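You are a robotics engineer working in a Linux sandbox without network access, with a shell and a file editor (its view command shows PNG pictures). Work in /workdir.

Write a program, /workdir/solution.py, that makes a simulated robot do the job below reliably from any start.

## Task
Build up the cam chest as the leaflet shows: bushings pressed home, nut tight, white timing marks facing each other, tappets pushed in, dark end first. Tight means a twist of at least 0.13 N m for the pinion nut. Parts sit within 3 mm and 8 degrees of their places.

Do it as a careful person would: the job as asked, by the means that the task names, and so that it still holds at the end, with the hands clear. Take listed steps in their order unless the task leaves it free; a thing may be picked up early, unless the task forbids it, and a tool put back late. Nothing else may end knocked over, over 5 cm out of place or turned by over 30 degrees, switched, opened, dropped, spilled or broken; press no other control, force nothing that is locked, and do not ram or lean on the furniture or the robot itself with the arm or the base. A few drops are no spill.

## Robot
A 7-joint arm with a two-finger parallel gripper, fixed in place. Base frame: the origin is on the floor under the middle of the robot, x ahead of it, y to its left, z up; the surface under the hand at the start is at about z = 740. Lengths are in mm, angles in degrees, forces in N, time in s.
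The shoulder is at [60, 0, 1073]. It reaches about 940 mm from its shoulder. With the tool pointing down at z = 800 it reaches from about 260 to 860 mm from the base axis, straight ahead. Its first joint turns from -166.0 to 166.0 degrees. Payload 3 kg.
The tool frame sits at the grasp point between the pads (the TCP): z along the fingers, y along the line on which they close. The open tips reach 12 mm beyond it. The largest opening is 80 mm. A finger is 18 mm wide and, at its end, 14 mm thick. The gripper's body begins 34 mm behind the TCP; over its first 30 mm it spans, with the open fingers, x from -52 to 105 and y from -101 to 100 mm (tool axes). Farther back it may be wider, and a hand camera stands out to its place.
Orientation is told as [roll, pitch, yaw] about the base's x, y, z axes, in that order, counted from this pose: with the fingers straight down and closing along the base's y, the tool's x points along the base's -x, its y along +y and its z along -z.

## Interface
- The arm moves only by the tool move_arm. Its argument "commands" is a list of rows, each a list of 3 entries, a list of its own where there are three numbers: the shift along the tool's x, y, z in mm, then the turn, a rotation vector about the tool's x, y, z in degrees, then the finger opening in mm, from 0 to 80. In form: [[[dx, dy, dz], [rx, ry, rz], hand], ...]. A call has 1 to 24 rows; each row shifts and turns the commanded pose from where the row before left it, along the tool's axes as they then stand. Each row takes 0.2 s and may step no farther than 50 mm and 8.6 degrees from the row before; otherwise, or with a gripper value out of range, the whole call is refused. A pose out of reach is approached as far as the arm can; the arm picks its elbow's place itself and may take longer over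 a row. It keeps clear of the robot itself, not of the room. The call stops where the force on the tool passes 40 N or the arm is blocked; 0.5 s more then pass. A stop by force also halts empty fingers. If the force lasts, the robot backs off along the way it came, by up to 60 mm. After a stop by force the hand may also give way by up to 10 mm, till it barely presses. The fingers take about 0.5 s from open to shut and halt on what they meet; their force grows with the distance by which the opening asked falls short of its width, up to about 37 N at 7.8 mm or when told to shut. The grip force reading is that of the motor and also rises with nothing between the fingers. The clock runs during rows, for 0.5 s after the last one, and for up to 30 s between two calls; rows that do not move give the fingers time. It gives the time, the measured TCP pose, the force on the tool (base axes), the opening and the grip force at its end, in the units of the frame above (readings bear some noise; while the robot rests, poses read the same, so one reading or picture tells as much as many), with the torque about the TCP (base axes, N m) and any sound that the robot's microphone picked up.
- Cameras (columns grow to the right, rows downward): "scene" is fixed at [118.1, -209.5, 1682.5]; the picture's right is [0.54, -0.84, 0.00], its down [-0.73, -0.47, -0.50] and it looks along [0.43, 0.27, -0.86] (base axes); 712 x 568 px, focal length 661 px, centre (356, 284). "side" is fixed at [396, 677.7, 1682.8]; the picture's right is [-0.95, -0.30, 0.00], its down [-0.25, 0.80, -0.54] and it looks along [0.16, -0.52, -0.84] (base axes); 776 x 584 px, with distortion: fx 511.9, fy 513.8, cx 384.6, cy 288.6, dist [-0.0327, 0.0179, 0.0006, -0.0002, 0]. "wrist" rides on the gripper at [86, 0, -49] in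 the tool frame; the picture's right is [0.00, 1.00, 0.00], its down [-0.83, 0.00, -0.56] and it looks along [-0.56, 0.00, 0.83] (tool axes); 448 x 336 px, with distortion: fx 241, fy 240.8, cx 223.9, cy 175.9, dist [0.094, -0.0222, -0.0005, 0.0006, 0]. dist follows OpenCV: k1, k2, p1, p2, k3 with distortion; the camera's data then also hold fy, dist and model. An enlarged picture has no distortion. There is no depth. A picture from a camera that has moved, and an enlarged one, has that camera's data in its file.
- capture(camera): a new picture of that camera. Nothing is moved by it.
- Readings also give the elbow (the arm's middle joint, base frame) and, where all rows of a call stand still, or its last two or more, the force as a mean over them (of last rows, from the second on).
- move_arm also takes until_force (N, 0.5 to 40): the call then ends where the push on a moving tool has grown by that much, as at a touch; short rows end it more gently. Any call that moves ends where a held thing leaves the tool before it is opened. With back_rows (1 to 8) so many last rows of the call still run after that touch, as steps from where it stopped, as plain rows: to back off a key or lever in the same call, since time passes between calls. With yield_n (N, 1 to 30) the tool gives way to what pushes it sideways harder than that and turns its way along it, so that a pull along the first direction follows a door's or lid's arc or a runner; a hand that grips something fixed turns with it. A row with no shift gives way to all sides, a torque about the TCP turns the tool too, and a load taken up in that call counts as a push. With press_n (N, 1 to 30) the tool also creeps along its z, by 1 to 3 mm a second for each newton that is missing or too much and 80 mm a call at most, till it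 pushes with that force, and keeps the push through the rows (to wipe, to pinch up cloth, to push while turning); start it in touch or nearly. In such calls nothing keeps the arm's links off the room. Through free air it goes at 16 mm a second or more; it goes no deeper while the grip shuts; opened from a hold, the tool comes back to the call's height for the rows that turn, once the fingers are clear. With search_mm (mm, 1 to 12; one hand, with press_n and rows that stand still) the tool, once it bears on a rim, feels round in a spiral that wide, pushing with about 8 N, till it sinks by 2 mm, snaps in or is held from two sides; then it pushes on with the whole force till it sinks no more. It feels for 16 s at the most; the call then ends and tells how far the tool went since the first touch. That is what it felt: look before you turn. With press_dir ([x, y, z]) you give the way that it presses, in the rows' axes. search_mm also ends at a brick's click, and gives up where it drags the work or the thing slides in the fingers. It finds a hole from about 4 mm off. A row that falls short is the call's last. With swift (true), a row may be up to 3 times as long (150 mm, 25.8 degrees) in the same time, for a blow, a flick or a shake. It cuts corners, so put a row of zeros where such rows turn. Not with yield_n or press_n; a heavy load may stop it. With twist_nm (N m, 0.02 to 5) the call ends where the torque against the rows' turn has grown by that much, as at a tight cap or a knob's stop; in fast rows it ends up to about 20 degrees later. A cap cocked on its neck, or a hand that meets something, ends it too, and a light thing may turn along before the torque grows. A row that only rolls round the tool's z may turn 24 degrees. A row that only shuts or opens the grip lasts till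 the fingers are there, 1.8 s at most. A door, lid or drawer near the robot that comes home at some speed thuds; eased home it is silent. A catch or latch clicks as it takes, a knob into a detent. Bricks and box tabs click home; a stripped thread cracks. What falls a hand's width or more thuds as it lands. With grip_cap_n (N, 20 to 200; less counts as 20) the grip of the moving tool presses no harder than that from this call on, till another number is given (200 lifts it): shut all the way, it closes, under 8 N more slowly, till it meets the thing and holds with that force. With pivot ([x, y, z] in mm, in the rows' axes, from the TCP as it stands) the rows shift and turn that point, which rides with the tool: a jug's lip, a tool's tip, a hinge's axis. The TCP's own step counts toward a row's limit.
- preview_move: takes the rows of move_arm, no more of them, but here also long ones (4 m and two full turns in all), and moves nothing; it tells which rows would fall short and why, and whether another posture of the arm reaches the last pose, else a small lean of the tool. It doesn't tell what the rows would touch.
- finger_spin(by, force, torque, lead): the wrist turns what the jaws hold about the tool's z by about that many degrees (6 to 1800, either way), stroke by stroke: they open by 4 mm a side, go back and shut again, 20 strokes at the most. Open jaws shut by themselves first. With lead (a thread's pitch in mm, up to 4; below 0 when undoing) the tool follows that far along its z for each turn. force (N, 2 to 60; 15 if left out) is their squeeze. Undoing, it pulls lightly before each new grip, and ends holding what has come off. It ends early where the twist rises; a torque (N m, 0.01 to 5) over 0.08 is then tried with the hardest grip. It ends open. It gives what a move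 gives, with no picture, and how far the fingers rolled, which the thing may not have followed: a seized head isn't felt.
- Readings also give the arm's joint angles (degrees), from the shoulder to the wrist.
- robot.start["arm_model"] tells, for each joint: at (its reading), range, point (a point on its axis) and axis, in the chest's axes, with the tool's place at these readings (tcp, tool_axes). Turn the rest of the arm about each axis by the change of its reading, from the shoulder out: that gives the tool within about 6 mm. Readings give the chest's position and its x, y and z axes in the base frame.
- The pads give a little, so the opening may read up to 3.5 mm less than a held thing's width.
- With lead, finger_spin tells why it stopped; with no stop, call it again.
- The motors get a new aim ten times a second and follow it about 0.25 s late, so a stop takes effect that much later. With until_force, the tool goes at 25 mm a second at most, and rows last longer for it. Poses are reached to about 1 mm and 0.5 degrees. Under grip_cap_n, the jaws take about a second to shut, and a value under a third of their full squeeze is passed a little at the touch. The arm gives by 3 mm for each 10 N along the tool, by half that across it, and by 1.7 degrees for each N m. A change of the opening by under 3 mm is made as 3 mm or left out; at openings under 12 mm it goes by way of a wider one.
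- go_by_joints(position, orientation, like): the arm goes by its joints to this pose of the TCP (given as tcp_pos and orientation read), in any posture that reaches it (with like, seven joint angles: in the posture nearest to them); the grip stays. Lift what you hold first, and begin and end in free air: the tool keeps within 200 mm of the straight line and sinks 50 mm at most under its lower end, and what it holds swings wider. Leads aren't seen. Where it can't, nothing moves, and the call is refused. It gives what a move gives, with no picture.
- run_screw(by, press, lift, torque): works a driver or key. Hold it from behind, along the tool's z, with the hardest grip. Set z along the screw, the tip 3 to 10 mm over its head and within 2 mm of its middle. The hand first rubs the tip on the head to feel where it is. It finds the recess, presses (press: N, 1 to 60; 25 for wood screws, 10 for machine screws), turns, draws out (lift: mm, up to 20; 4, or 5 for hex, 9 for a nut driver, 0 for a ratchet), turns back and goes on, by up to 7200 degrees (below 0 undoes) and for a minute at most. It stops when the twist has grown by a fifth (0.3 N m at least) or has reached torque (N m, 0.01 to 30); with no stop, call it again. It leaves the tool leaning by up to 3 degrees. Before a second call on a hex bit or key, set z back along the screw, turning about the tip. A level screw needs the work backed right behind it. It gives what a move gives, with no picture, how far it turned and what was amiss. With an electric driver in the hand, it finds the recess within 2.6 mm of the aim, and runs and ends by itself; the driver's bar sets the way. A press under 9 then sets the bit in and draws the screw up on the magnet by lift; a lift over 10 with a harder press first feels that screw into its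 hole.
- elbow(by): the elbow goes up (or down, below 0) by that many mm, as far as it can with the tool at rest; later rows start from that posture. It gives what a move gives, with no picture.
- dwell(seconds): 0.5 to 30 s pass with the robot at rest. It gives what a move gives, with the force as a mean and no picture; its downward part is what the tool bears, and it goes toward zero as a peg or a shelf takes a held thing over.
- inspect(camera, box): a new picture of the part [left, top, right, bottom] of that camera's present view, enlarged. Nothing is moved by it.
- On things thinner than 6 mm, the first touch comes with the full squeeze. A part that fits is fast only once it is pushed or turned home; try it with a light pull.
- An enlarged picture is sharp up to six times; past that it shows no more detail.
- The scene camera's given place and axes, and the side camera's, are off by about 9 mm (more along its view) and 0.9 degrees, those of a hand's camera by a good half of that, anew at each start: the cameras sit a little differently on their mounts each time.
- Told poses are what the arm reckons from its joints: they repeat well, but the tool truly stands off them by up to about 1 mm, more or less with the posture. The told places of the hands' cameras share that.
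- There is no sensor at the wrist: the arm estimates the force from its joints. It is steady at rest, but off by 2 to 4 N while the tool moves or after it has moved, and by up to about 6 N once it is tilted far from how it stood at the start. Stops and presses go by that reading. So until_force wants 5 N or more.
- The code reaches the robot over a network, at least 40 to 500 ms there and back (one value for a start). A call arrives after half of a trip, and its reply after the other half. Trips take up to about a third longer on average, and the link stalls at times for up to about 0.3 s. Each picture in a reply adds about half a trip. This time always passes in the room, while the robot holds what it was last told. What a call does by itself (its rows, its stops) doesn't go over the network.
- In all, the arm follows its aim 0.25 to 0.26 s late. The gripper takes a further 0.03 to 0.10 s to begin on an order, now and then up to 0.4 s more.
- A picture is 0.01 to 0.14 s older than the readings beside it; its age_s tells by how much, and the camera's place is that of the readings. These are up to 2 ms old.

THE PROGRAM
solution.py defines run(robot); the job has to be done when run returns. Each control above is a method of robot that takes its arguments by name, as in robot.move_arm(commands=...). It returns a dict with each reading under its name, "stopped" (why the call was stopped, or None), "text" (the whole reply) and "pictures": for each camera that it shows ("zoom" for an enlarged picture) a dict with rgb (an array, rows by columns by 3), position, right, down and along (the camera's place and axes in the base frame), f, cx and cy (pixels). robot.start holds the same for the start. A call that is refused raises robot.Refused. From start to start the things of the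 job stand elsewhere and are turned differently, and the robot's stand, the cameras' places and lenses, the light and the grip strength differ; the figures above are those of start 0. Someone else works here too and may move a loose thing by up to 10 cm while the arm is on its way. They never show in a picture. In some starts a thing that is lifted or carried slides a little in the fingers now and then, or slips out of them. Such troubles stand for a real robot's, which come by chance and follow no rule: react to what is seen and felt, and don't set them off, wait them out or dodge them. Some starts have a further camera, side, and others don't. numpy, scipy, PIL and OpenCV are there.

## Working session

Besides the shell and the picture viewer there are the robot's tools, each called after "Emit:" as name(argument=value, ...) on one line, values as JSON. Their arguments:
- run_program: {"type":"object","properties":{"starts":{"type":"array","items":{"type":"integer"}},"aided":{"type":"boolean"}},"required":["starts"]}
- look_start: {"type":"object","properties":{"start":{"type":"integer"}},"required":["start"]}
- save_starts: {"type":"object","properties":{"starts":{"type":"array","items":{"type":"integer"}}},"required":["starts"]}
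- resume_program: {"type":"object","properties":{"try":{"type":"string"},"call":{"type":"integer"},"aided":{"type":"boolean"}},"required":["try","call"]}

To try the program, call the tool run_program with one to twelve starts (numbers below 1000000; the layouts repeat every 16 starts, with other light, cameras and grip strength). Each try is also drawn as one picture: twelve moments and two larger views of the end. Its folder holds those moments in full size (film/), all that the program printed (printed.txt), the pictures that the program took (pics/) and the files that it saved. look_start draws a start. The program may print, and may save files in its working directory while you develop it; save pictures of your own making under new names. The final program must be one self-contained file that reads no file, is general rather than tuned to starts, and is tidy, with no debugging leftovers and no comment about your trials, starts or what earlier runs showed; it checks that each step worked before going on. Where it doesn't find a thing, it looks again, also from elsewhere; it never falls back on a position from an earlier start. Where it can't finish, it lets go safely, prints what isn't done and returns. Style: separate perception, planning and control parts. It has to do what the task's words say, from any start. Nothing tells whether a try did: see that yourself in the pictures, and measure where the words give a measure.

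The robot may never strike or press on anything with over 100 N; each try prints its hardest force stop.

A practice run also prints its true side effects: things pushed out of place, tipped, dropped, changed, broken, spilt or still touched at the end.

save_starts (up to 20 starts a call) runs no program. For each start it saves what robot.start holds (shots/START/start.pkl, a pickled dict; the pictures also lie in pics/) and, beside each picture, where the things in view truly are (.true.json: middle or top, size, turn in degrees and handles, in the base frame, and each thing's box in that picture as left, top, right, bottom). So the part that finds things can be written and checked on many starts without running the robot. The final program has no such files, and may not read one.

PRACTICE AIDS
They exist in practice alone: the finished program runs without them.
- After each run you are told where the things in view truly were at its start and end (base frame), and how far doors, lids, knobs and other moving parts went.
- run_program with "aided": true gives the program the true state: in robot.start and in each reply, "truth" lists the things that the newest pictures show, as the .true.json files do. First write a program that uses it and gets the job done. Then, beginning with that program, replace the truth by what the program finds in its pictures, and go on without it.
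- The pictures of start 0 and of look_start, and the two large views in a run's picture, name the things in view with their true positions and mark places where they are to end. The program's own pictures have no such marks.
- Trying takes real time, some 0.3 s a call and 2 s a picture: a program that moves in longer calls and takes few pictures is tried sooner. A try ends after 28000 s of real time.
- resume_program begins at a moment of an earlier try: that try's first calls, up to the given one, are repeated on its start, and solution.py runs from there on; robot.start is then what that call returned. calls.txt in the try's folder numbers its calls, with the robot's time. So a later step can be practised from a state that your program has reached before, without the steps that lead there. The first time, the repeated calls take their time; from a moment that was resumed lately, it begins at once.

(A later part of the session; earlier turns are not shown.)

```bash
cd /workdir; cat src/a*.py src/b*.py
```

```text
"""Builds up the cam chest: bushings, worm, pinion, nut, cam gears, shims and tappets.

The file has five parts: geometry, the drawings of the parts, perception, planning and control;
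the job at its end puts them together. Lengths are in mm, angles in degrees, forces in N.
"""
import itertools
from dataclasses import dataclass, field, replace
from functools import cache, cached_property

import cv2
import numpy as np
from scipy import ndimage
from scipy.optimize import least_squares
from scipy.spatial.transform import Rotation

# ======================================================================================
# Geometry
# ======================================================================================

EX, EY, EZ = np.eye(3)
DOWN = np.diag([-1.0, 1.0, -1.0])


def vec(*values):
    return np.array(values, float)


def norm(v):
    return np.linalg.norm(v, axis=-1)


def unit(v):
    v = np.asarray(v, float)
    return v / np.maximum(norm(v), 1e-12)[..., None]


def wrap(angle, period=360.0):
    return (angle + period / 2) % period - period / 2


def heading(v):
    return float(np.degrees(np.arctan2(v[1], v[0])))


def level(angle):
    """The level unit vector with that heading."""
    a = np.radians(angle)
    return np.stack([np.cos(a), np.sin(a), np.zeros_like(a)], -1)


def angle_between(a, b):
    return float(np.degrees(np.arccos(np.clip(unit(a) @ unit(b), -1, 1))))


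def turn(rotvec):
    """The matrix of a rotation vector in degrees."""
    return cv2.Rodrigues(np.radians(np.asarray(rotvec, float)))[0]


def turn_of(matrix):
    return Rotation.from_matrix(matrix).as_rotvec(degrees=True)


def yawed(angle):
    return turn(angle * EZ)


def swing(a, b):
    """The smallest rotation that takes direction a to direction b."""
    axis = np.cross(a, b)
    if norm(axis) < 1e-9:
        axis = np.cross(a, EX if abs(a[0]) < 0.9 else EY)
    return turn(unit(axis) * angle_between(a, b))


class Pose:
    """A place p and axes R (as columns)."""

    def __init__(self, p=(0, 0, 0), R=np.eye(3)):
        self.p, self.R = np.array(p, float), np.array(R, float)

    def __matmul__(self, other):
        if isinstance(other, Pose):
            return Pose(self @ other.p, self.R @ other.R)
        return np.asarray(other, float) @ self.R.T + self.p

    def inverse(self):
        return Pose(-self.p @ self.R, self.R.T)

    def local(self, points):
        return (np.asarray(points, float) - self.p) @ self.R

    def shifted(self, by):
        return Pose(self.p + by, self.R)

    def raised(self, by):
        return self.shifted(by * EZ)

    def turned(self, rotation, about):
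        return Pose(about + rotation @ (self.p - about), rotation @ self.R)

    def towards(self, other, share):
        return Pose(self.p + share * (other.p - self.p),
                    self.R @ turn(share * turn_of(self.R.T @ other.R)))

    @property
    def axis(self):
        return self.R[:, 2]

    @property
    def yaw(self):
        return heading(swing(self.axis, EZ) @ self.R[:, 0])


def hand_down(place, yaw):
    """The tool's pose with the fingers straight down."""
    return Pose(place, yawed(yaw) @ DOWN)


class Kinematics:
    """The arm's joints, for choosing poses that it reaches with its elbow up."""

    STRETCHED = 38.0

    def __init__(self, start):
        model = start["arm_model"]
        chest = Pose(start["chest position"], np.array(start["chest axes"]).T)
        self.at = np.array(model["at"], float)
        self.low, self.high = np.array(model["range"], float).T
        self.points = chest @ model["point"]
        self.axes = unit(np.array(model["axis"]) @ chest.R.T)
        self.tool = chest @ Pose(model["tcp"], Rotation.from_matrix(np.array(model["tool_axes"]).T).as_matrix())
        self.shoulder, self.wrist = self.points[0], self.tool.local(self.points[5])
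        self.span = norm(self.forward(vec(0, 0, 0, self.STRETCHED, 0, 0, 0))[1][5] - self.shoulder)

    def forward(self, joints):
        """The tool's pose, and a point and the direction of each joint's axis."""
        R, p = np.eye(3), np.zeros(3)
        points, axes = np.empty((7, 3)), np.empty((7, 3))
        for i, change in enumerate(joints - self.at):
            points[i], axes[i] = R @ self.points[i] + p, R @ self.axes[i]
            R = R @ turn(self.axes[i] * change)
            p = points[i] - R @ self.points[i]
        return Pose(p, R) @ self.tool, points, axes

    def is_too_far(self, pose):
        """Whether the wrist would be out of reach, however the last joint were turned."""
        shoulder = pose.local(self.shoulder)
        return np.hypot(norm(shoulder[:2]) - norm(self.wrist[:2]), shoulder[2] - self.wrist[2]) > self.span

    def solve(self, pose, seed=None):
        """Joint angles for a pose: the nearest to a seed, else with the elbow up. None if out of reach."""
        pull = vec(0, 0, 0.5, 0, 0.05, 0, 0) if seed is None else np.zeros(7)
        if seed is None:
            bearing = heading(pose.p - 200 * pose.axis - self.shoulder)
            roll = heading(swing(pose.axis, -EZ) @ -pose.R[:, 0])
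            seed = vec(bearing, 20, 0, 115, 0, 45, bearing - roll)
        joints = np.array(seed, float)
        for count in range(24):
            now, points, axes = self.forward(joints)
            error = np.r_[(pose.p - now.p) / 300, cv2.Rodrigues(pose.R @ now.R.T)[0].ravel()]
            if norm(error) < 3e-4:
                middle = (self.low + self.high) / 2
                return middle + wrap(joints - middle)
            J = np.c_[np.cross(axes, now.p - points) / 300, axes].T
            wish = -np.radians(joints) * pull * (count < 8)
            step = np.degrees(wish + J.T @ np.linalg.solve(J @ J.T + 1e-4 * np.eye(6), error - J @ wish))
            joints += step * min(1.0, 25 / np.abs(step).max())
        return None

    def margin(self, joints):
        """Degrees left to the nearest joint stop or to a stretched elbow."""
        if joints is None:
            return -np.inf
        return min((joints - self.low).min(), (self.high - joints).min(), joints[3] - self.STRETCHED)


# ======================================================================================
# Drawings: the measures of the chest and the parts, and the edges that a camera sees of them
# ======================================================================================

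def ring(centre, radius, ex=EX, ey=EY, spacing=1.5):
    """Points and tangents along a circle, as an array (n, 2, 3)."""
    count = max(12, int(2 * np.pi * radius / spacing))
    a = ((np.arange(count) + 0.5) * 2 * np.pi / count)[:, None]
    return np.stack([centre + radius * (np.cos(a) * ex + np.sin(a) * ey), np.cos(a) * ey - np.sin(a) * ex], 1)


def stroke(a, b, spacing=1.5):
    """Points and tangents along a straight edge."""
    a, b = np.asarray(a, float), np.asarray(b, float)
    count = max(2, int(norm(b - a) / spacing))
    share = ((np.arange(count) + 1) / (count + 1))[:, None]
    return np.stack([a + share * (b - a), np.tile(unit(b - a), (count, 1))], 1)


def polygon(corners, spacing=1.5):
    return np.vstack([stroke(corners[i - 1], corners[i], spacing) for i in range(len(corners))])


def placed(edges, pose):
    return np.stack([pose @ edges[:, 0], edges[:, 1] @ pose.R.T], 1)


class Box:
    """A solid box between two corners, given in some frame."""

    def __init__(self, low, high, frame=Pose()):
        low, high = np.array(low, float), np.array(high, float)
        self.frame, self.half = frame @ Pose((low + high) / 2), np.abs(high - low) / 2

    def moved(self, pose):
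        return Box(-self.half, self.half, pose @ self.frame)

    def as_prism(self):
        """A frame, half the sides of a box, and how far its upright sides are rounded outward."""
        return self.frame, self.half, 0.0

    def distance(self, points):
        over = np.abs(self.frame.local(points)) - self.half
        return norm(np.maximum(over, 0)) + np.minimum(over.max(-1), 0)

    def hides(self, points, eye, grow=0.0):
        """Which points the box hides from the eye."""
        start = self.frame.local(points)
        way = self.frame.local(eye) - start + 1e-9
        a, b = (-self.half - grow - start) / way, (self.half + grow - start) / way
        enter, leave = np.minimum(a, b).max(-1), np.maximum(a, b).min(-1)
        return (enter < leave) & (leave > 0) & (enter < 1)

    def skin(self, spacing):
        """Points all over the box's faces."""
        steps = [np.linspace(-h, h, int(np.ceil(2 * h / spacing)) + 1) for h in self.half]
        grid = np.stack(np.meshgrid(*steps), -1).reshape(-1, 3)
        return self.frame @ grid[(np.abs(grid) > self.half - 1e-6).any(1)]


class Tube:
    """A cylinder round the z axis of some frame. It can be seen through its bore, but not reached through."""

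    def __init__(self, radius, low, high, bore=0.0, frame=Pose()):
        self.radius, self.low, self.high, self.bore, self.frame = radius, low, high, bore, frame

    def moved(self, pose):
        return Tube(self.radius, self.low, self.high, self.bore, pose @ self.frame)

    def as_prism(self):
        return self.frame @ Pose((self.low + self.high) / 2 * EZ), (self.high - self.low) / 2 * EZ, self.radius

    def distance(self, points):
        local = self.frame.local(points)
        out = norm(local[..., :2]) - self.radius
        over = np.maximum(self.low - local[..., 2], local[..., 2] - self.high)
        return np.hypot(np.maximum(out, 0), np.maximum(over, 0)) + np.minimum(np.maximum(out, over), 0)

    def hides(self, points, eye, grow=0.0):
        start = self.frame.local(points)
        way = self.frame.local(eye) - start + 1e-9
        ends = np.clip((vec(self.low - grow, self.high + grow) - start[:, 2:]) / way[:, 2:], 0, 1)
        enter, leave = ends.min(1), ends.max(1)
        nearest = np.clip(-(start * way)[:, :2].sum(1) / (way * way)[:, :2].sum(1), enter, leave)
        radii = norm(start[:, :2] + np.stack([nearest, enter, leave])[..., None] * way[:, :2])
        return (enter < leave) & (radii[0] < self.radius + grow) & (radii.max(0) > self.bore - grow)

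    def skin(self, spacing):
        levels = np.linspace(self.low, self.high, int(np.ceil((self.high - self.low) / spacing)) + 1)
        return self.frame @ np.vstack([ring(z * EZ, self.radius, spacing=spacing)[:, 0] for z in levels])


class Obstacles:
    """Boxes and tubes, stacked for measuring many distances at once."""

    def __init__(self, solids):
        frames, self.halves, self.radii = zip(*(solid.as_prism() for solid in solids))
        self.places, self.axes = np.array([f.p for f in frames]), np.array([f.R for f in frames])
        self.halves, self.radii = np.array(self.halves), np.array(self.radii)

    def distances(self, points, chosen=slice(None)):
        """An array (solids, points)."""
        over = (np.abs((points - self.places[chosen, None]) @ self.axes[chosen]) - self.halves[chosen, None]).clip(0)
        return np.hypot((np.hypot(over[..., 0], over[..., 1]) - self.radii[chosen, None]).clip(0), over[..., 2])

    def gaps(self, points, within=40):
        """The gaps between a cloud of points and the solids near it."""
        middle = points.mean(0, keepdims=True)
        near = self.distances(middle)[:, 0] < norm(points - middle).max() + within
        return self.distances(points, near).min(1)


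def unhidden(edges, eye, solids, grow=0.0):
    for solid in solids:
        edges = edges[~solid.hides(edges[:, 0], eye, grow)]
    return edges


def rectangle(low, high, height, spacing=1.5):
    return polygon([(low[0], low[1], height), (high[0], low[1], height),
                    (high[0], high[1], height), (low[0], high[1], height)], spacing)


def around(edges, angles):
    """Copies of the edges, turned about z."""
    return np.vstack([placed(edges, Pose(R=yawed(angle))) for angle in angles])


class Chest:
    """The cam chest. Its frame lies on the bench between the two middle bores, x towards the leaflet."""

    FLOOR, WALL_TOP, BLOCK_TOP, PLATE_TOP = 40.0, 66.5, 75.05, 12.6
    GUIDE_HEIGHT, GUIDE_INNER, GUIDE_OUTER = 56.9, 36.0, 60.0
    SEATS = {
        "red": Pose((21.32, 79.31, 0), yawed(-22.5)),
        "yellow": Pose((0, 27.85, 0), yawed(-22.5)),
        "green": Pose((0, -27.85, 0), yawed(22.5)),
        "blue": Pose((21.32, -79.31, 0), yawed(22.5)),
    }
    SHAFT = vec(41.36, 20.57, 0)
    SPACE = Box((-70, -140, FLOOR - 3), (110, 140, 150))
    BOSSES = [(21.32, -137.2), (68.25, -113.35), (103.35, 20.55), (68.25, 113.35), (21.32, 137.2)]
    WALL = [(-12, -123), (10, -133), (36, -131), (57, -120), (72, -98), (99, 9), (98, 35), (69, 106), (55, 122),
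            (35, 132), (10, 133), (-12, 123)]

    def __init__(self):
        self.patches = {name: seat @ vec(-48, 0, self.BLOCK_TOP) for name, seat in self.SEATS.items()}
        self.solids = [Box((-self.GUIDE_OUTER, -24 * side, 0), (-self.GUIDE_INNER, 80 * side, self.BLOCK_TOP),
                           self.SEATS[name]) for name, side in (("yellow", 1), ("green", -1))]
        for a, b in itertools.pairwise(np.array(self.WALL, float)):
            frame = Pose((*a, 0), yawed(heading(b - a)))
            self.solids.append(Box((-1, -5, 0), (norm(b - a) + 1, 4, self.WALL_TOP), frame))
        self.solids += [Tube(7, 0, self.WALL_TOP, frame=Pose((x, y, 0))) for x, y in self.BOSSES]
        self.solids += [tube.moved(Pose(self.SHAFT)) for tube in SHAFT.solids]
        self.screens = [*self.solids, Box((-20, -110, 0), (60, 110, self.FLOOR - 1.5))]
        self.solids += [Box((-75, -149, 0), (115, 149, self.PLATE_TOP)), Box((-58, -40, 0), (85, 40, self.FLOOR)),
                        Box((-20, -110, 0), (60, 110, self.FLOOR))]
        self.solids += [Tube(7, 0, 17.5, frame=Pose((x, y, 0))) for x in (-62, 103) for y in (-137, 137)]
        patch = rectangle((-55, -7), (-41, 7), self.BLOCK_TOP)
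        self.middle = vec(0, 0, 0)
        self.lines = np.vstack([placed(patch, seat) for seat in self.SEATS.values()]
                               + [ring(vec(x, y, self.WALL_TOP), 2.45, spacing=0.5) for x, y in self.BOSSES])

    def edges(self, eye):
        return np.vstack([self.lines, ring(self.SHAFT + SHAFT.length * EZ, 2.95, spacing=0.5)])


@dataclass(eq=False)
class Kind:
    """A sort of part. All are round: z runs along the axis, up from the end that goes in first.

    A part that is fitted and timed has the chest's x and y axes. Rings, flanks and details are its edges; face is the
    radius and height of a ring that shows its colour. Rests: the tilts with which it can be put down, the best first.
    Odd tilts: further ones with which it may be found.
    """

    name: str
    solids: list
    rings: list
    flanks: list
    face: tuple
    details: np.ndarray = field(default_factory=lambda: np.zeros((0, 2, 3)))
    spins: tuple = (0,)
    rests: tuple = (0,)
    odd_tilts: tuple = ()
    colour: str = ""
    marks: tuple = ()
    mark_radii: tuple = ()
    reversible: bool = False

    def __post_init__(self):
        self.length = max(tube.high for tube in self.solids)
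        self.radius = max(tube.radius for tube in self.solids)
        self.middle, self.tilts = self.length / 2 * EZ, self.rests + self.odd_tilts
        self.lines = np.vstack([self.details] + [ring(z * EZ, radius) for radius, z in self.rings])

    def edges(self, eye):
        """The edges and outlines that can be seen from there."""
        lines = [self.lines]
        for radius, low, high in self.flanks:
            aside = np.degrees(np.arccos(min(1.0, radius / (norm(eye[:2]) + 1e-9))))
            if angle_between(eye - self.middle, EZ * np.sign(eye[2])) > 20:
                feet = radius * level(heading(eye) + vec(aside, -aside))
                lines += [stroke(foot + low * EZ, foot + high * EZ) for foot in feet]
        return unhidden(np.vstack(lines), eye, self.solids, -0.15)

    def lowest(self, R):
        """The height of the part's lowest point over its origin when it has these axes."""
        return min(z * R[2, 2] - tube.radius * norm(R[:2, 2]) for tube in self.solids for z in (tube.low, tube.high))


class Pinion(Kind):
    """Its teeth are too dark to show more than their outline."""

    PITCH = 360 / 11
    TEETH = around(np.vstack([stroke((16.15, 0, 0), (16.15, 0, 10))]
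                             + [stroke((12, 2.05 * side, 5 + 3.9 * end), (16.15, 0.15 * side, 5 + 4.7 * end), 1.1)
                                for side in (1, -1) for end in (1, -1)]), 170 + PITCH * np.arange(11))

    def edges(self, eye):
        points = self.TEETH[:, 0]
        x, y, z = (points + unit(eye - points) * np.sinh(np.linspace(-2.6, 2.6, 32))[:, None, None] * 4).T
        rim = np.interp(np.abs(wrap(np.degrees(np.arctan2(y, x)) - 170, self.PITCH)), (0, 3.5, 11), (15.8, 14.6, 10.2))
        return np.vstack([super().edges(eye), self.TEETH[~((np.hypot(x, y) < rim) & (np.abs(z - 5) < 4.2)).any(1)]])


@dataclass(eq=False)
class Thing:
    """A part or a fixture, where it is, and how well the pictures bear that out."""

    kind: object
    pose: Pose
    support: float = 1.0

    @property
    def middle(self):
        return self.pose @ self.kind.middle

    @property
    def solids(self):
        return [solid.moved(self.pose) for solid in self.kind.solids]

    def ways_round(self):
        """The part and, if its ends are alike, the same part counted from its other end; the more upright first."""
        reversed_part = replace(self, pose=self.pose @ Pose(self.kind.length * EZ, turn(180 * EX)))
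        return sorted([self, reversed_part], key=lambda way: -way.pose.axis[2]) if self.kind.reversible else [self]


def cam_gear(colour, marks):
    return Kind(f"{colour} cam gear",
                solids=[Tube(7.15, 0, 17), Tube(12.5, 17, 35), Tube(24.3, 40, 50), Tube(29.5, 42, 47),
                        Tube(8.05, 50, 70.1), Tube(6.9, 70.1, 72.1)],
                rings=[(5.4, 0), (7.15, 1.5), (10.75, 17.1), (24.2, 40.1),
                       (24.2, 49.9), (19.52, 50), (8.02, 50), (8.02, 70), (6.16, 72.05)],
                flanks=[(7.15, 1.5, 17), (8.05, 50, 70)], face=(13, 50),
                details=around(rectangle((15.5, -2.15), (24.87, 2.15), 50.27), marks),
                rests=(0, 60), odd_tilts=(35, 135, 85), colour=colour, marks=marks, mark_radii=(17, 18.5, 21, 23))


SHAFT = Kind("shaft", solids=[Tube(7, 0, 78.5), Tube(4, 78.5, 92.3), Tube(2.95, 92.3, 94.4)],
             rings=[(2.95, 94.4)], flanks=[(4, 82, 92)], face=(2, 94.4),
             details=polygon([(4.9, -5.05, 40), (4.9, 5.05, 40), (4.9, 5.05, 78.6), (4.9, -5.05, 78.6)]))
GEARS = {"yellow": cam_gear("yellow", (-90, -10, 67.5)), "red": cam_gear("red", (-112.5,)),
         "green": cam_gear("green", (90, -67.5)), "blue": cam_gear("blue", (112.5,))}
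BUSHING = Kind("bushing",
               solids=[Tube(9.85, 0, 11.6, 7.28), Tube(12.85, 11.6, 18.65, 7.28), Tube(12.85, 18.65, 20, 8.44)],
               rings=[(7.28, 0), (9.8, 0.9), (12.85, 11.65), (12.8, 20), (8.44, 20), (7.28, 18.65)],
               flanks=[(9.85, 0.9, 11.6), (12.85, 11.6, 20)], face=(10.7, 20),
               rests=(0, 78), odd_tilts=(180, 30, 150), colour="bronze")
WORM = Kind("worm", solids=[Tube(11.9, 0, 31, 8.4), Tube(13.2, 7, 24, 8.4)],
            rings=[(8.33, 0.1), (11.85, 0.1), (11.85, 30.9), (8.33, 30.9), (7.37, 29.8), (7.37, 1.2)],
            flanks=[(11.9, 0, 5), (11.9, 26, 31)], face=(10.1, 31),
            rests=(0, 90), odd_tilts=(22, 68), colour="steel", reversible=True)
PINION = Pinion("pinion", solids=[Tube(10.4, 0, 10, 7.5), Tube(16, 1.5, 8.5, 7.5)], rings=[(10.41, 0), (10.41, 10)],
                flanks=[], face=(9, 10),
                details=np.vstack([around(rectangle((7.94, -1.13), (15.73, 1.13), 10.2, 1.0), [170]),
                                   *(stroke((4.8, -5.8, z), (4.8, 5.8, z)) for z in (0, 10)),
                                   [edge for z in (0, 10) for edge in ring(z * EZ, 7.53) if edge[0, 0] < 4.8]]),
                spins=(0, 11, 22), rests=(0, 90), odd_tilts=(180, 25, 155), colour="steel",
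                marks=(170,), mark_radii=(9, 11, 13, 14.5))
NUT = Kind("nut", solids=[Tube(8.2, 0, 11, 4.7), Tube(9.45, 5, 6, 8.2)], rings=[(4.76, 0), (4.76, 11)], flanks=[],
           face=(6.5, 11), details=np.vstack([polygon(9.45 * level(np.arange(6) * 60.0) + z * EZ) for z in (0, 11)]),
           spins=(0, 15, 30, 45), rests=(0, 90), odd_tilts=(30, 60), colour="steel", reversible=True)
SHIM = Kind("shim", solids=[Tube(13.39, 0, 3, 9.1)], rings=[(13.36, 0), (9.06, 0), (13.36, 3), (9.06, 3)], flanks=[],
            face=(11.2, 3), odd_tilts=(20, 45, 70), colour="brass", reversible=True)
TAPPET = Kind("tappet", solids=[Tube(7.5, 0, 8.7), Tube(9.75, 8.7, 66)],
              rings=[(7.5, 1.9), (9.65, 8.9), (9.7, 50), (9.7, 53), (9.62, 65)],
              flanks=[(7.5, 2, 8), (9.75, 8.7, 65)], face=(5, 66), rests=(90,), odd_tilts=(70, 110))


class Fixture:
    """Something on the bench that must be left alone. Its outlines are level; its slots hold parts of one kind."""

    def __init__(self, name, solids, outlines, more=(), load=None, slots=()):
        self.name, self.solids, self.outlines, self.load, self.slots = name, solids, outlines, load, slots
        self.lines, self.middle = np.vstack([*outlines, *more]), vec(0, 0, 0)

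    def edges(self, eye):
        return np.vstack([self.lines, *(placed(self.load.edges(slot.local(eye)), slot) for slot in self.slots)])


def tray(name, size, pegs=(), holes=(), rests=(), outlines=(), **load):
    corner, height = vec(*size[:2]) / 2, size[2]
    solids = [Box((*-corner, 0), (*corner, height)), *rests]
    solids += [Tube(radius, 0, top, frame=Pose((0, y, 0))) for y, radius, top in pegs]
    plate = np.vstack([rectangle(-corner, corner, height, 3)] + [ring(vec(x, y, height), 7.6) for x, y in holes])
    peg_tops = [ring(vec(0, y, top), radius, spacing=0.7) for y, radius, top in pegs]
    return Fixture(name, solids, [plate, *outlines], peg_tops, **load)


def leaflet():
    card = Pose((0, 0, 4.3), turn(28.4 * EY))
    sides = [placed(stroke((0, y, 0), (0, y, 200), 3), card) for y in (-210, 210)]
    return Fixture("leaflet", [Box((0, -211, -4), (6, 211, 300), card), Box((0, -211, 0), (160, 211, 6))],
                   [placed(stroke((0, -210, 0), (0, 210, 0), 3), card)], sides)


ROW = (-69, -23, 23, 69)
LEAFLET = leaflet()
TRAYS = [
    tray("tappet tray", (70, 190, 7.8),
         rests=[Box((x - 4, y - 9, 0), (x + 4, y + 9, 22)) for x in (-20, 20) for y in ROW],
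         outlines=[np.vstack([rectangle((-33, y - 9.7), (24.3, y + 9.7), 27, 3) for y in ROW])],
         load=TAPPET, slots=[Pose((33, y, 27), turn(-90 * EY)) for y in ROW]),
    tray("shim tray", (45, 190, 7.8), rests=[Box((-13, y - 9, 0), (13, y + 9, 15.7)) for y in ROW],
         outlines=[np.vstack([ring(vec(0, y, 19), 13.4, spacing=2) for y in ROW])],
         load=SHIM, slots=[Pose((0, y, 15.7)) for y in ROW]),
    tray("gear tray", (140, 150, 21.8), holes=itertools.product((-40, 40), (-45, 45))),
    tray("bushing tray", (50, 190, 7.8), pegs=[(y, 4.3, 15) for y in ROW]),
    tray("worm tray", (50, 190, 7.8), pegs=[(65, 3.4, 19), (0, 2.3, 15)]),
]
NEEDED = {**dict.fromkeys(GEARS.values(), 1), BUSHING: 4, WORM: 1, NUT: 1, PINION: 1, SHIM: 4, TAPPET: 4}

TOLD_CAMERA = Pose((86, 0, -48.7), np.array([[0, 1, 0], [-0.8268, 0, -0.5625], [-0.5625, 0, 0.8268]]).T)
FINGER_TIP = 12.0
HAND_BODY = [Box((-18, -101, -64), (18, 101, -34)), Box((-32, -103, -104), (32, 103, -64)),
             Box((-52, -18, -86), (-28, 18, -46)), Box((32, -14, -104), (100, 14, -68)),
             Box((-15, -13, -33), (15, 13, -4), TOLD_CAMERA)]


def finger_boxes(opening):
    """The two fingers in the tool's frame: each is thin at its end and thicker at its root."""
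    half = opening / 2
    return [box for side in (1, -1) for box in (
        Box((-9, side * half, -7), (9, side * (half + 14.5), FINGER_TIP)),
        Box((-10, side * half, -14), (10, side * (half + 19.5), -7)),
        Box((-10.5, side * (half + 5), -34), (10.5, side * (half + 26), -14)))]
```

```bash
cd /workdir; sed -n 1,290p src/d*.py
```

```text
# ======================================================================================
# Planning
# ======================================================================================

@dataclass(frozen=True)
class Grip:
    """How a sort of part is taken: across its axis at some height on it, or else by its two ends.

    Bites: how far the tips may reach past that point, best first. Leans: the angles between hand and axis with which
    it can be fitted. Sides: the headings that it offers, if not all. Slack: the tilt from which it rights itself when
    it is put down. Play: how much wider the jaws open. Skew: how far they are out of square with it till they shut.
    Aside: how far it is off the middle of the pads.
    """

    height: float
    width: float
    bites: tuple
    leans: tuple = (0,)
    sides: tuple = ()
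    slack: float = 0.0
    play: float = 8.0
    endwise: bool = False
    skew: float = 0.0
    aside: float = 0.0

    @property
    def opening(self):
        return self.width + self.play

    @property
    def point(self):
        return self.height * EZ

    def tool_on(self, part, side, lean, bite):
        """The tool's pose for this grip. A leaning hand takes a low part with its lower corner."""
        R = part.pose.R @ yawed(side) @ turn(self.skew * EX) @ turn(lean * (EX if self.endwise else EY)) @ DOWN
        is_low = (part.pose.R @ self.point)[2] - part.kind.lowest(part.pose.R) < 8
        aside = self.aside or -np.clip(10 * R[2, 0], -5, 5) * is_low
        return Pose(part.pose @ self.point - R @ (aside, 0, FINGER_TIP - bite), R)

    def makeshift(self, skew, aside):
        """A narrower version of the grip, for getting a part out of a tight spot."""
        return replace(self, skew=skew, aside=aside, play=5 + abs(skew) / 3, bites=(7, 4, 2, 0.5, -0.4))

    def clamped(self, hold):
        """A part's pose in the tool's frame once the pads have centred it and squared it up."""
        contact, squared = hold @ self.point, unit(hold.axis * ((0, 1, 0) if self.endwise else (1, 0, 1)))
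        return hold.turned(swing(hold.axis, squared), contact).shifted(-contact * EY)


GRIPS = {
    BUSHING: [Grip(15.6, 24.8, (9, 6, 4, 2.5, 0.5), slack=26), Grip(10, 19.5, (6, 2), slack=15, endwise=True)],
    WORM: [Grip(23, 25, (6, 4), slack=15), Grip(15.5, 30.5, (6, 2), slack=15, endwise=True)],
    PINION: [Grip(5, 30.5, (3.3, 2, 0.7), sides=tuple(80 + np.arange(22) * 180 / 11), slack=20),
             Grip(5, 9.5, (6, 2), slack=15, endwise=True)],
    NUT: [Grip(5.5, 16.6, (3.7, 2.5, 1), sides=tuple(range(0, 360, 15)), slack=20),
          Grip(5.5, 10.5, (5, 2), slack=15, endwise=True)],
    SHIM: [Grip(1.5, 25.3, (4, 0.5, -0.3), sides=tuple(range(0, 360, 10)), slack=25, play=6.7)],
    TAPPET: [Grip(37.5, 18.5, (9.7, 8, 5.5), leans=(90, -90)), Grip(18, 18.5, (8, 4)), Grip(58, 18.5, (8, 4))],
    **dict.fromkeys(GEARS.values(), [Grip(63, 15.5, (9.5, 7, 5), leans=(0, 20, -20, 30, -30, 40, -40)),
                                     Grip(7, 14, (7, 4)), Grip(45, 56, (9, 5))]),
}
MAKESHIFTS = [(0, 0), (0, 6), (0, -6), (12, 0), (-12, 0), (24, 0), (-24, 0)]


@dataclass
class Move:
    """Take a part with the tool at some pose and bring it to a target: its place, or a rest with some tilt."""

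    part: Thing
    grip: Grip
    tool: Pose
    target: Pose = None
    tilt: float = None

    @property
    def hold(self):
        return self.tool.inverse() @ self.part.pose

    @property
    def bite(self):
        return FINGER_TIP - (self.hold @ self.grip.point)[2]

    @property
    def standoff(self):
        """The pose from which the fingers go in over the part. They stay clear of it on their way down to there."""
        own, fingers = Obstacles(self.part.solids), finger_points(self.grip.opening)
        for back in (28, 36, 44):
            pose = self.tool.shifted(-back * self.tool.axis)
            if all(own.distances(pose.raised(up) @ fingers).min() > 7 for up in (0, 8, 16)):
                break
        return pose

    @property
    def final(self):
        return self.tilt is None


@dataclass
class Drag:
    """Press on a part with the tool at some pose and slide it along a way, given as shifts from its place."""

    part: Thing
    tool: Pose
    way: np.ndarray
    final = False


def first(options):
    """The first option that isn't None, if any."""
    return next(filter(None, options), None)


def cheapest(options):
    """The possible ones of some (cost, option) pairs, cheapest first."""
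    return sorted((option for option in options if option[0] < np.inf), key=lambda option: option[0])


@cache
def finger_points(opening):
    return np.vstack([box.skin(4) for box in finger_boxes(opening)])


PAD_POINTS = Box((-8, 0, -6), (8, 0, FINGER_TIP - 1)).skin(2)
BODY_POINTS = np.vstack([box.skin(spacing) for box, spacing in zip(HAND_BODY, (8, 16, 10, 14, 11))])


def eye_at(eye, yaw, pitch):
    """The tool's pose that puts the hand camera at that place."""
    R = yawed(yaw) @ turn(pitch * EY) @ DOWN
    return Pose(eye - R @ TOLD_CAMERA.p, R)


def looking_at(point, distance, yaw, pitch):
    pose = eye_at(point, yaw, pitch)
    return pose.shifted(-distance * pose.R @ TOLD_CAMERA.axis)


class Planner:
    """Chooses holds, places to put things down and routes that keep the hand and the arm clear of the scene."""

    HOVER, LEEWAYS = 200, (6, 3)

    def __init__(self, kinematics, scene):
        self.kinematics, self.scene = kinematics, scene
        self.tried, self.leeway = [], self.LEEWAYS[0]

    def hover(self, tool, height=HOVER):
        """That pose lifted to a height over the bench; by default to where a held part clears all that is on it."""
        return tool.raised(max(0, self.scene.bench + height - tool.p[2]))

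    def bearing(self, place):
        return heading(place - self.kinematics.shoulder)

    def lookouts(self):
        """High poses from which to look for the chest, beginning where it is thought to be."""
        first = self.bearing(self.scene.chest.pose.p)
        middle = vec(*self.kinematics.shoulder[:2], self.scene.bench + 380)
        return [eye_at(middle + out * level(first + aside), first + aside, 12)
                for out in (400, 330) for aside in (0, -25, 25, -50, 50)]

    def chest_stations(self):
        chest = self.scene.chest.pose
        return [looking_at(chest @ vec(10, 0, 60), distance, chest.yaw + yaw, pitch)
                for yaw, pitch, distance in ((0, 30, 300), (-80, 0, 240), (0, 0, 200),
                                             (90, 0, 240), (170, 0, 220), (160, 28, 300))]

    def survey_stations(self):
        """Poses that show the whole bench. For its far half the hand turns so that the camera is outermost."""
        chest, stations = self.scene.chest.pose, []
        for far, places in ((True, (0, 170, 320, 460)), (False, (490, 340, 170, 0, -170, -340, -490)),
                            (True, (-460, -320, -170))):
            for eye in chest @ [(90 if far else -130, y, 340) for y in places]:
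                bearing = self.bearing(eye)
                eye -= level(bearing) * max(0, norm((eye - self.kinematics.shoulder)[:2]) - (800 if far else 560))
                stations.append(eye_at(eye, bearing + 180, 30) if far else eye_at(eye, (bearing + chest.yaw) / 2, 24))
        return stations

    def nooks(self):
        """Places in the chest and on the trays where a lost part is easily overlooked."""
        return ([self.scene.chest.pose @ vec(20, y, 60) for y in (0, -90, 90)],
                [tray.pose @ vec(0, y, 25) for tray in self.scene.fixtures if tray.kind in TRAYS for y in (-50, 50)])

    def stations_round(self, place, distance):
        """Poses with a clear view of a place, each from a side as unlike the earlier ones as can be."""
        obstacles = Obstacles(self.scene.solids())
        screens = [solid for solid in self.scene.screens() if solid.distance(place) > 5]
        stations = [looking_at(place, distance + more, self.bearing(place) + yaw, pitch)
                    for yaw in range(-90, 200, 30) for pitch, more in ((0, 30), (15, 0), (34, 0), (55, 30))]
        stations = [station for _, station in cheapest((self.cost(pose, 80, obstacles), pose) for pose in stations)
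                    if not any(solid.hides(place[None], station @ TOLD_CAMERA.p)[0] for solid in screens)]
        sights = []

        def novelty(pose):
            return min([45] + [angle_between(pose.R @ TOLD_CAMERA.axis, sight) for sight in sights])

        while stations:
            station = max(stations, key=novelty)
            stations.remove(station)
            sights.append(station.R @ TOLD_CAMERA.axis)
            yield station

    def arm_gap(self, joints, obstacles):
        """The least room round the hand's neck, the wrist and the forearm."""
        tool, points, _ = self.kinematics.forward(joints)
        balls = np.vstack([tool @ np.outer((-130, -170, -215), EZ), np.linspace(points[4], points[3], 5)])
        room = np.minimum(obstacles.distances(balls).min(0), balls[:, 2] - self.scene.bench)
        return (room - (50, 52, 65, 95, 90, 80, 80, 90)).min()

    def can_rise(self, tool, above):
        """Whether the overhanging leaflet leaves room to go straight up from a pose to the posture above it."""
        if not self.scene.cards():
            return True
        cards, top = Obstacles(self.scene.cards()), self.hover(tool)
        return (all((cards.gaps(tool.towards(top, share) @ BODY_POINTS) > 8 + 6 * share).all()
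                    for share in (1, 0.75, 0.5, 0.25))
                and self.arm_gap(above, cards) > 2)

    def cost(self, tool, opening, obstacles):
        """How awkward a pose of the hand is: infinite where it would touch something or is out of reach."""
        if tool.axis[2] > -0.4 or self.kinematics.is_too_far(tool):
            return np.inf
        fingers, body = tool @ finger_points(opening), tool @ BODY_POINTS
        if fingers[:, 2].min() < self.scene.bench + 0.7 or body[:, 2].min() < self.scene.bench + 6:
            return np.inf
        finger_gaps = obstacles.gaps(fingers) - 1
        if (finger_gaps < 0).any() or ((body_gaps := obstacles.gaps(body) - self.leeway) < 0).any():
            return np.inf
        above = self.kinematics.solve(self.hover(tool))
        joints = self.kinematics.solve(tool, above)
        margin = min(self.kinematics.margin(above), self.kinematics.margin(joints)) - 3
        if margin < 0 or (arm_gap := self.arm_gap(joints, obstacles)) < 0 or not self.can_rise(tool, above):
            return np.inf
        tight = np.exp(-np.r_[finger_gaps / 3, body_gaps / 8, arm_gap / 20, margin / 10]).sum()
        return tight + angle_between(tool.axis, -EZ) / 30

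    def repeat_cost(self, tool):
        """What counts against a pose with which a part has been tried before."""
        repeats = sum(norm(tool.p - tried.p) < 8 and norm(turn_of(tool.R.T @ tried.R)) < 14 for tried in self.tried)
        return 2 * repeats if repeats < 2 else np.inf

    def pick_cost(self, move, obstacles):
        """Like `cost`, but the way in and the shutting fingers have to be clear too."""
        grip, tool = move.grip, move.tool
        cost = self.cost(tool, grip.opening, obstacles)
        if cost == np.inf or (obstacles.gaps(tool @ finger_points(grip.width)) < 0.2).any():
            return np.inf
        own, hand = Obstacles(move.part.solids), tool @ np.vstack([finger_points(grip.opening), BODY_POINTS])
        if any(own.distances(hand - back * tool.axis).min() < 1.2 for back in (0, 6, 14)):
            return np.inf
        if any(own.distances(tool @ (PAD_POINTS + side * grip.width * EY)).min() > 0.8 for side in (0.5, -0.5)):
            return np.inf
        return cost + 0.2 * self.cost(move.standoff, grip.opening, obstacles) + self.repeat_cost(tool)

    def picks(self, part, grip, leans, obstacles, every_side=False):
        """The costs and ways to pick a part up with these leans, best first."""
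        found = []
        for lean in leans:
            sides = [side for side in grip.sides or heading(part.pose.R[2]) + np.arange(0, 360, 10)
                     if grip.tool_on(part, side, lean, 0).axis[2] < -0.4]
            for rank, bite in enumerate(grip.bites):
                moves = [Move(part, grip, grip.tool_on(part, side, lean, bite)) for side in sides]
                extra = 1.5 * rank + abs(lean) / 60
                options = cheapest((self.pick_cost(move, obstacles) + extra, move) for move in moves)
                found += options if every_side else options[:1]
        return cheapest(found)

    def best_goal(self, step, hold, grip, obstacles, shortfalls=(0,)):
        """The best goal of a step for a part in this hold, as little short of it as need be, or None."""
        for shortfall in shortfalls:
            goals = [goal.shifted(shortfall * goal.axis) for goal in step.goals]
            costs = (self.cost(goal.shifted(goal.axis) @ hold.inverse(), grip.opening, obstacles) for goal in goals)
            if options := cheapest(zip(costs, goals)):
                return options[0][1]
        return None

    def free_spots(self, obstacles, count=3):
        """Roomy places that are easy to reach, away from the bench's edges."""
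        grid = np.array(list(itertools.product(range(-190, 151, 20), range(-330, 431, 20), [0])))
        spots = self.scene.chest.pose @ grid
        inland = np.minimum(grid[:, :2] - Scene.LOW, Scene.HIGH - grid[:, :2]).min(1)
        reach = norm((spots - self.kinematics.shoulder)[:, :2])
        room = obstacles.distances(spots + 10 * EZ).min(0)
        worth = room.clip(0, 100) + 0.5 * inland.clip(0, 170) - 0.3 * (np.abs(reach - 520) - 90).clip(0)
        found = []
        for _ in range(count):
            found.append(spots[worth.argmax()])
            worth[norm(spots - found[-1]) < 90] = -np.inf
```

```bash
cd /workdir; sed -n 291,560p src/d*.py; cat src/f*.py
```

```text
        return found

    def put_downs(self, move, tilt, spots, obstacles):
        """The costs and ways to end a move on one of the spots, so that the part settles with that tilt."""
        kind, grip, hold = move.part.kind, move.grip, move.hold
        pitches = sorted(range(-60, 61), key=abs)
        misses = [abs(angle_between(turn(pitch * EY) @ DOWN @ hold.axis, EZ) - tilt) for pitch in pitches]
        options = {first((pitch, miss) for pitch, miss in zip(pitches, misses) if miss <= 0.6 + share * grip.slack)
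                   for share in (0, 0.4, 0.7, 1)} - {None}
        found = []
        for (pitch, miss), spot, yaw in itertools.product(options, spots, range(0, 360, 30)):
            R = yawed(yaw) @ turn(pitch * EY) @ DOWN @ hold.R
            target = Pose(spot - R @ kind.middle * (1, 1, 0) + (0.5 - kind.lowest(R)) * EZ, R)
            cost = self.cost(target @ hold.inverse(), grip.opening, obstacles) + miss / 12
            found.append((cost, replace(move, target=target, tilt=tilt)))
        return cheapest(found)

    def resting_place(self, move):
        """Where a part that can't be fitted after all is put: on a free spot, or else back where it was."""
        obstacles = Obstacles(self.scene.solids())
        spots = self.free_spots(obstacles)
        shifts = (shift for tilt in move.part.kind.tilts for _, shift in self.put_downs(move, tilt, spots, obstacles))
        return next((shift.target for shift in shifts), move.part.pose.raised(0.5))

    def upright(self, place, opening, tool):
        """A clear pose at a place with the fingers straight down, turned as much like the tool as can be."""
        obstacles = Obstacles(self.scene.solids())
        yaws = sorted(range(-180, 180, 20), key=abs)
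        poses = [Pose(place, yawed(yaw) @ swing(tool.axis, -EZ) @ tool.R) for yaw in yaws]
        return next((pose for pose in poses if self.cost(pose, opening, obstacles) < np.inf), poses[0])

    def fitting(self, part, step, obstacles):
        """A move that takes a part straight to its place in a step, or None."""
        grip = GRIPS[part.kind][0]
        for lean in grip.leans if step else ():
            for _, move in self.picks(part.ways_round()[0], grip, [lean], obstacles, every_side=len(step.spins) == 1):
                if goal := self.best_goal(step, move.hold, grip, obstacles):
                    return replace(move, target=goal)
        return None

    def way_out(self, part, obstacles):
        """The shortest way on which a part can slide to where it can be gripped, as shifts from its place, or None."""
        kind, skin = part.kind, np.vstack([solid.skin(4) for solid in part.solids])
        tilt = min((*kind.rests, 180), key=lambda rest: abs(rest - angle_between(part.pose.axis, EZ)))
        lying, core = settled(kind, part.pose.raised(0.5), tilt), skin + 0.08 * (part.middle - skin) + 1.5 * EZ
        core = np.vstack([part.middle + EZ, core[obstacles.distances(core).min(0) > 2]])
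        ways, seen = [[(0, 0, 0)]], {(0, 0, 0)}
        for way in ways:
            (x, y, _), slid = way[-1], Thing(kind, lying.shifted(way[-1]))
            if len(way) > 3 and x % 8 == y % 8 == 0 and self.picks(slid, GRIPS[kind][0], [-tilt], obstacles):
                return np.array([*way[:-2:2], way[-1]], float)
            for shift in itertools.product((x, x - 4, x + 4), (y, y - 4, y + 4), [0]):
                if shift not in seen and len(way) < 40 and obstacles.gaps(core + shift, 1).all():
                    ways.append([*way, shift])
                seen.add(shift)
        return None

    def dragging(self, part, obstacles):
        """A move that slides a part as far along its way out as the hand can follow, or None.

        The hand's tilt, its yaw and the spot on which its lowest corner bears are drawn by lot and then improved.
        """
        way, lot = self.way_out(part, obstacles), np.random.default_rng(0)
        if way is None:
            return None
        top = vec(*part.middle[:2], part.pose.p[2] - part.kind.lowest(-part.pose.R))

        def rated(choice):
            R = turn(55 * vec(*choice[:2], 0)) @ yawed(180 * choice[2]) @ DOWN
            tips, aside = finger_points(0) @ R.T, vec(*choice[3:], 0) / max(1, norm(choice[3:]))
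            tool = Pose(top + part.kind.face[0] * aside - tips[tips[:, 2].argmin()], R)
            costs = (self.cost(tool.shifted(shift), 0, obstacles) for shift in way)
            costs = list(itertools.takewhile(np.isfinite, costs))
            cost = max(costs, default=np.inf) + 4 * norm(aside) + self.repeat_cost(tool) - 30 * len(costs) / len(way)
            return cost, choice, Drag(part, tool, way[:len(costs)])

        drawn = (option for option in map(rated, lot.uniform(-1, 1, (15000, 5))) if option[0] < np.inf)
        options = cheapest(itertools.islice(drawn, 20))
        for count in range(300 if options else 0):
            _, choice, _ = options[count % min(4, len(options))]
            options = cheapest([*options, rated(choice + lot.normal(0, (0.07, 0.07, 0.03, 0.2, 0.2)))])
        return next((drag for _, _, drag in options if len(drag.way) > 1), None)

    def shifts(self, part, grip, tilts, obstacles):
        """Moves that take a part with that grip and put it on a free spot with one of these tilts, best first."""
        leans = (90, -90) if grip.endwise else range(-180, 180, 15 if grip.skew else 5)
        spots = self.free_spots(obstacles)
        picks = cheapest(pick for way in part.ways_round() for pick in self.picks(way, grip, leans, obstacles))
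        for tilt in tilts:
            options = ([(cost + more, shift) for more, shift in self.put_downs(move, tilt, spots, obstacles)]
                       for cost, move in picks)
            yield from (move for _, move in cheapest(sum(itertools.islice(filter(None, options), 5), [])))

    def fetching(self, part, makeshifts, obstacles):
        """A move that brings a part to a free spot anyhow, or None."""
        grips = (grip.makeshift(skew, aside) for skew, aside in makeshifts for grip in GRIPS[part.kind])
        tilts = (angle_between(part.pose.axis, EZ), *part.kind.rests)
        return first(move for grip in grips for move in self.shifts(part, grip, tilts, obstacles))

    def staging(self, part, step, obstacles):
        """A move that puts a part on a free spot, so that it is nearer to being fitted in a step, or None."""
        kind, grips = part.kind, GRIPS[part.kind]

        def standing_up(thing):
            return first(self.shifts(thing, grips[0], kind.rests[:1], obstacles))

        def laying_down(thing):
            moves = (itertools.islice(self.shifts(thing, grip, kind.rests[-1:], obstacles), 8) for grip in grips)
            for move in itertools.chain.from_iterable(moves):
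                laid = Thing(kind, settled(kind, move.target, move.tilt))
                if step and self.fitting(laid, step, obstacles) or standing_up(laid):
                    return move
            return None

        topples = grips[0].slack == 0 and part.pose.axis[2] < 0.9
        ways = (laying_down, standing_up) if topples else (standing_up, laying_down)
        return first(way(part) for way in ways) or self.fetching(part, MAKESHIFTS[:1], obstacles)

    def moves(self, step):
        """Moves for a step, from the plainest to the most awkward, or None for each that is impossible.

        What has fallen into the chest comes first.
        """
        def all_but(*parts):
            return Obstacles(self.scene.solids(but=parts))

        fallen = list(filter(self.scene.is_in_chest, self.scene.loose))
        yield from (self.staging(part, None, all_but(part)) for part in fallen if part.kind is not step.kind)
        parts = [part for part in fallen if part.kind is step.kind] or self.scene.loose_ones(step.kind)
        parts.sort(key=lambda part: norm(part.middle - self.kinematics.shoulder))
        yield from (self.fitting(part, step, all_but(part)) for part in parts)
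        yield from (self.staging(part, step, all_but(part)) for part in parts)
        for part in parts:
            for other in sorted(self.scene.loose, key=lambda other: norm(other.middle - part.middle))[1:4]:
                if norm(other.middle - part.middle) < 170 and self.staging(part, step, all_but(part, other)):
                    yield self.staging(other, None, all_but(other))
        yield from (self.dragging(part, all_but(part)) for part in parts)
        yield from (self.fetching(part, MAKESHIFTS[1:], all_but(part)) for part in parts)

    def plan(self, step):
        """The next move for a step, or None. As a last resort the hand passes closer and failed picks are repeated."""
        for leeway in self.LEEWAYS:
            self.leeway = leeway
            if move := first(self.moves(step)):
                return move
            self.tried.clear()
        return None

    def is_clear(self, start, end, opening, load, obstacles, room=12):
        """Whether the joints can go straight from one posture to another, with that much room round the hand."""
        points = np.vstack([finger_points(opening)[::3], BODY_POINTS[::3], *load])
        way = norm(self.kinematics.forward(end)[0].p - self.kinematics.forward(start)[0].p)
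        for joints in np.linspace(end, start, 2 + int(np.abs(end - start).max() / 8 + way / 20))[:-1]:
            hand = self.kinematics.forward(joints)[0] @ points
            if ((obstacles.gaps(hand) < room).any() or hand[:, 2].min() < self.scene.bench + 45 + room
                    or self.arm_gap(joints, obstacles) < 0):
                return False
        return True

    def low_way(self, joints, start, goal, opening, load):
        """The lowest poses by way of which a load can be carried from over a start to over a goal.

        Where the leaflet is in the way, the hand first draws back from it.
        """
        obstacles, kinematics = Obstacles(self.scene.solids()), self.kinematics

        def way(outset, arrival, back):
            top = self.hover(start, outset)
            stops = [top.shifted(-back * self.scene.chest.pose.R[:, 0])] if back else []
            return [top, *stops, self.hover(goal, arrival)]

        def will_do(poses):
            postures = [kinematics.solve(poses[0], joints), *map(kinematics.solve, poses[1:])]
            return (min(map(kinematics.margin, postures)) > 1
                    and all(self.is_clear(a, b, opening, load, obstacles, 15) for a, b in itertools.pairwise(postures)))

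        heights = range(80, self.HOVER, 15)
        for back, arrival in itertools.product((0, 70, 140), heights):
            if will_do(way(arrival, arrival, back)):
                return next(filter(will_do, (way(outset, arrival, back) for outset in heights)))
        return way(self.HOVER, self.HOVER, 0)

    def route(self, joints, goal, opening, load=()):
        """Poses with their postures by way of which the arm gets to a goal, or None."""
        obstacles = Obstacles(self.scene.solids())

        def drawn_in(pose):
            out = (pose.p - self.kinematics.shoulder) * (1, 1, 0)
            place = pose.p - out + unit(out) * np.clip(norm(out), 400, 500)
            return Pose((*place[:2], self.scene.bench + 330), swing(pose.axis, -EZ) @ pose.R)

        here = self.kinematics.forward(joints)[0]
        for stops in ([], [drawn_in(goal)], [drawn_in(here)], [drawn_in(here), drawn_in(goal)],
                      [here.raised(150), drawn_in(goal)], [drawn_in(here), goal.raised(150)]):
            postures = [joints] + [self.kinematics.solve(pose) for pose in (*stops, goal)]
            if (all(self.kinematics.margin(posture) > 1 for posture in postures[1:])
                    and all(self.is_clear(a, b, opening, load, obstacles) for a, b in itertools.pairwise(postures))):
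                return list(zip((*stops, goal), postures[1:]))
        return None


def settled(kind, pose, tilt):
    """Where a part that is let go of just over the bench comes to rest with that tilt."""
    R = swing(pose.axis, yawed(heading(pose.axis)) @ turn(tilt * EY) @ EZ) @ pose.R
    return Pose(pose.p, R).raised(kind.lowest(pose.R) - 0.5 - kind.lowest(R))


@dataclass
class Step:
    """One part to be fitted: its home, how far it slides into it, and how far short of home it is let go of."""

    name: str
    kind: Kind
    home: Pose
    stroke: float
    short: float = 0.0
    spins: tuple = tuple(range(0, 360, 10))

    @property
    def goals(self):
        return [self.home @ Pose(self.short * EZ, yawed(spin)) for spin in self.spins]

    def mouth(self, goal):
        """The pose just outside the part's place from which it slides to a goal."""
        return goal.shifted((self.stroke - self.short + 3) * goal.axis)

    def is_home(self, part):
        """Whether a part that is lined up with its place is all the way in, and turned rightly if it has marks."""
        return (part is not None and -4 < self.home.local(part.pose.p)[2] < 2.5
                and (not self.kind.marks or norm(turn_of(self.home.R.T @ part.pose.R)) < 7))


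def leaflet_steps(chest):
    """The job in the leaflet's order, for a chest at that pose."""
    def over(place, height):
        return chest @ Pose(place + height * EZ)

    seats, shaft = Chest.SEATS, Chest.SHAFT
    guide = Pose((-10.6, 0, Chest.GUIDE_HEIGHT), turn(-90 * EY))
    return [*(Step(f"{name} bushing", BUSHING, over(seat.p, 28.6), 11.4, short=0.8) for name, seat in seats.items()),
            Step("worm", WORM, over(shaft, 40), 55),
            Step("pinion", PINION, over(shaft, 71), 24, spins=(0,)),
            Step("nut", NUT, over(shaft, 81), 14, short=8.5),
            *(Step(gear.name, gear, over(seats[name].p, 31), 17.6, spins=(0,)) for name, gear in GEARS.items()),
            *(Step(f"{name} shim", SHIM, over(seat.p, 81), 22.5, short=5) for name, seat in seats.items()),
            *(Step(f"{name} tappet", TAPPET, chest @ seat @ guide, 50, short=25) for name, seat in seats.items())]


NUT_LEAD, NUT_TORQUE = 1.25, 0.2
NUDGES = [Pose(aside * level(way), yawed(spin)) for aside, way, spin in (
    (0, 0, 0), (0, 0, 4), (0, 0, -4), (0.8, 0, 0), (0.8, 180, 0), (0.8, 90, 2), (0.8, 270, -2), (0, 0, 8), (0, 0, -8),
    *((1.6, way, 0) for way in range(30, 360, 60)))]


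# ======================================================================================
# The job
# ======================================================================================

BENCH_GUESS = 740.0
MOVES_PER_STEP = 12


def see_home(step, finished, scout, fitter):
    """Whether a step's part is home. One that is only partly in is driven on, or else counted as loose again."""
    seen = scout.part_in(step)
    finished = finished or step.kind not in fitter.FINISHES
    for _ in range(3):
        if seen and step.kind in fitter.FINISHES and not (finished and step.is_home(seen)):
            finished = fitter.manages(fitter.finish, step)
            seen = scout.part_in(step)
    if finished and step.is_home(seen):
        return True
    if seen and step.kind in (NUT, TAPPET):
        raise Mishap(f"the {step.name} is stuck")
    if seen:
        scout.scene.loose.append(seen)
    return False


def plan_afresh(step, scout):
    """A move for a step, after a new look at all the parts that could serve for it."""
    scene, kind = scout.scene, step.kind
    for part in scene.loose_ones(kind):
        scene.forget(part)
        scout.search(kind, part.middle)
    if scene.missing(kind):
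        scout.search(kind, step.home.p + 40 * EZ)
    if move := scout.planner.plan(step):
        return move
    raise Mishap(f"no {kind.name} can be {'reached' if scene.loose_ones(kind) else 'found'}")


def do_step(step, scout, fitter):
    scene, planner = scout.scene, scout.planner
    planner.tried.clear()
    for _ in range(MOVES_PER_STEP):
        move = planner.plan(step) or plan_afresh(step, scout)
        missing = scene.missing(move.part.kind)
        scene.forget(move.part)
        finished = fitter.manages(fitter.carry_out, step, move)
        if move.final and norm((fitter.place - step.home.p)[:2]) < 90 and see_home(step, finished, scout, fitter):
            scene.fitted.append(Thing(step.kind, step.home))
            return
        planner.tried.append(move.tool)
        if scene.missing(move.part.kind) > missing:
            scout.search(move.part.kind, fitter.place)
    raise Mishap(f"the {step.name} has been tried too often")


def run(robot):
    arm, scene = Arm(robot), Scene(guess_chest(robot.start["pictures"]["scene"], BENCH_GUESS))
    planner = Planner(Kinematics(robot.start), scene)
    scout, fitter = Scout(arm, planner), Fitter(arm, planner)
    try:
        scout.survey()
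        for step in leaflet_steps(scene.chest.pose):
            do_step(step, scout, fitter)
        print("The cam chest is built up.")
    except Mishap as mishap:
        undone = [step.name for step in leaflet_steps(scene.chest.pose)[len(scene.fitted):]]
        print(f"Stopped, as {mishap}. Not done: {', '.join(undone)}.")
```

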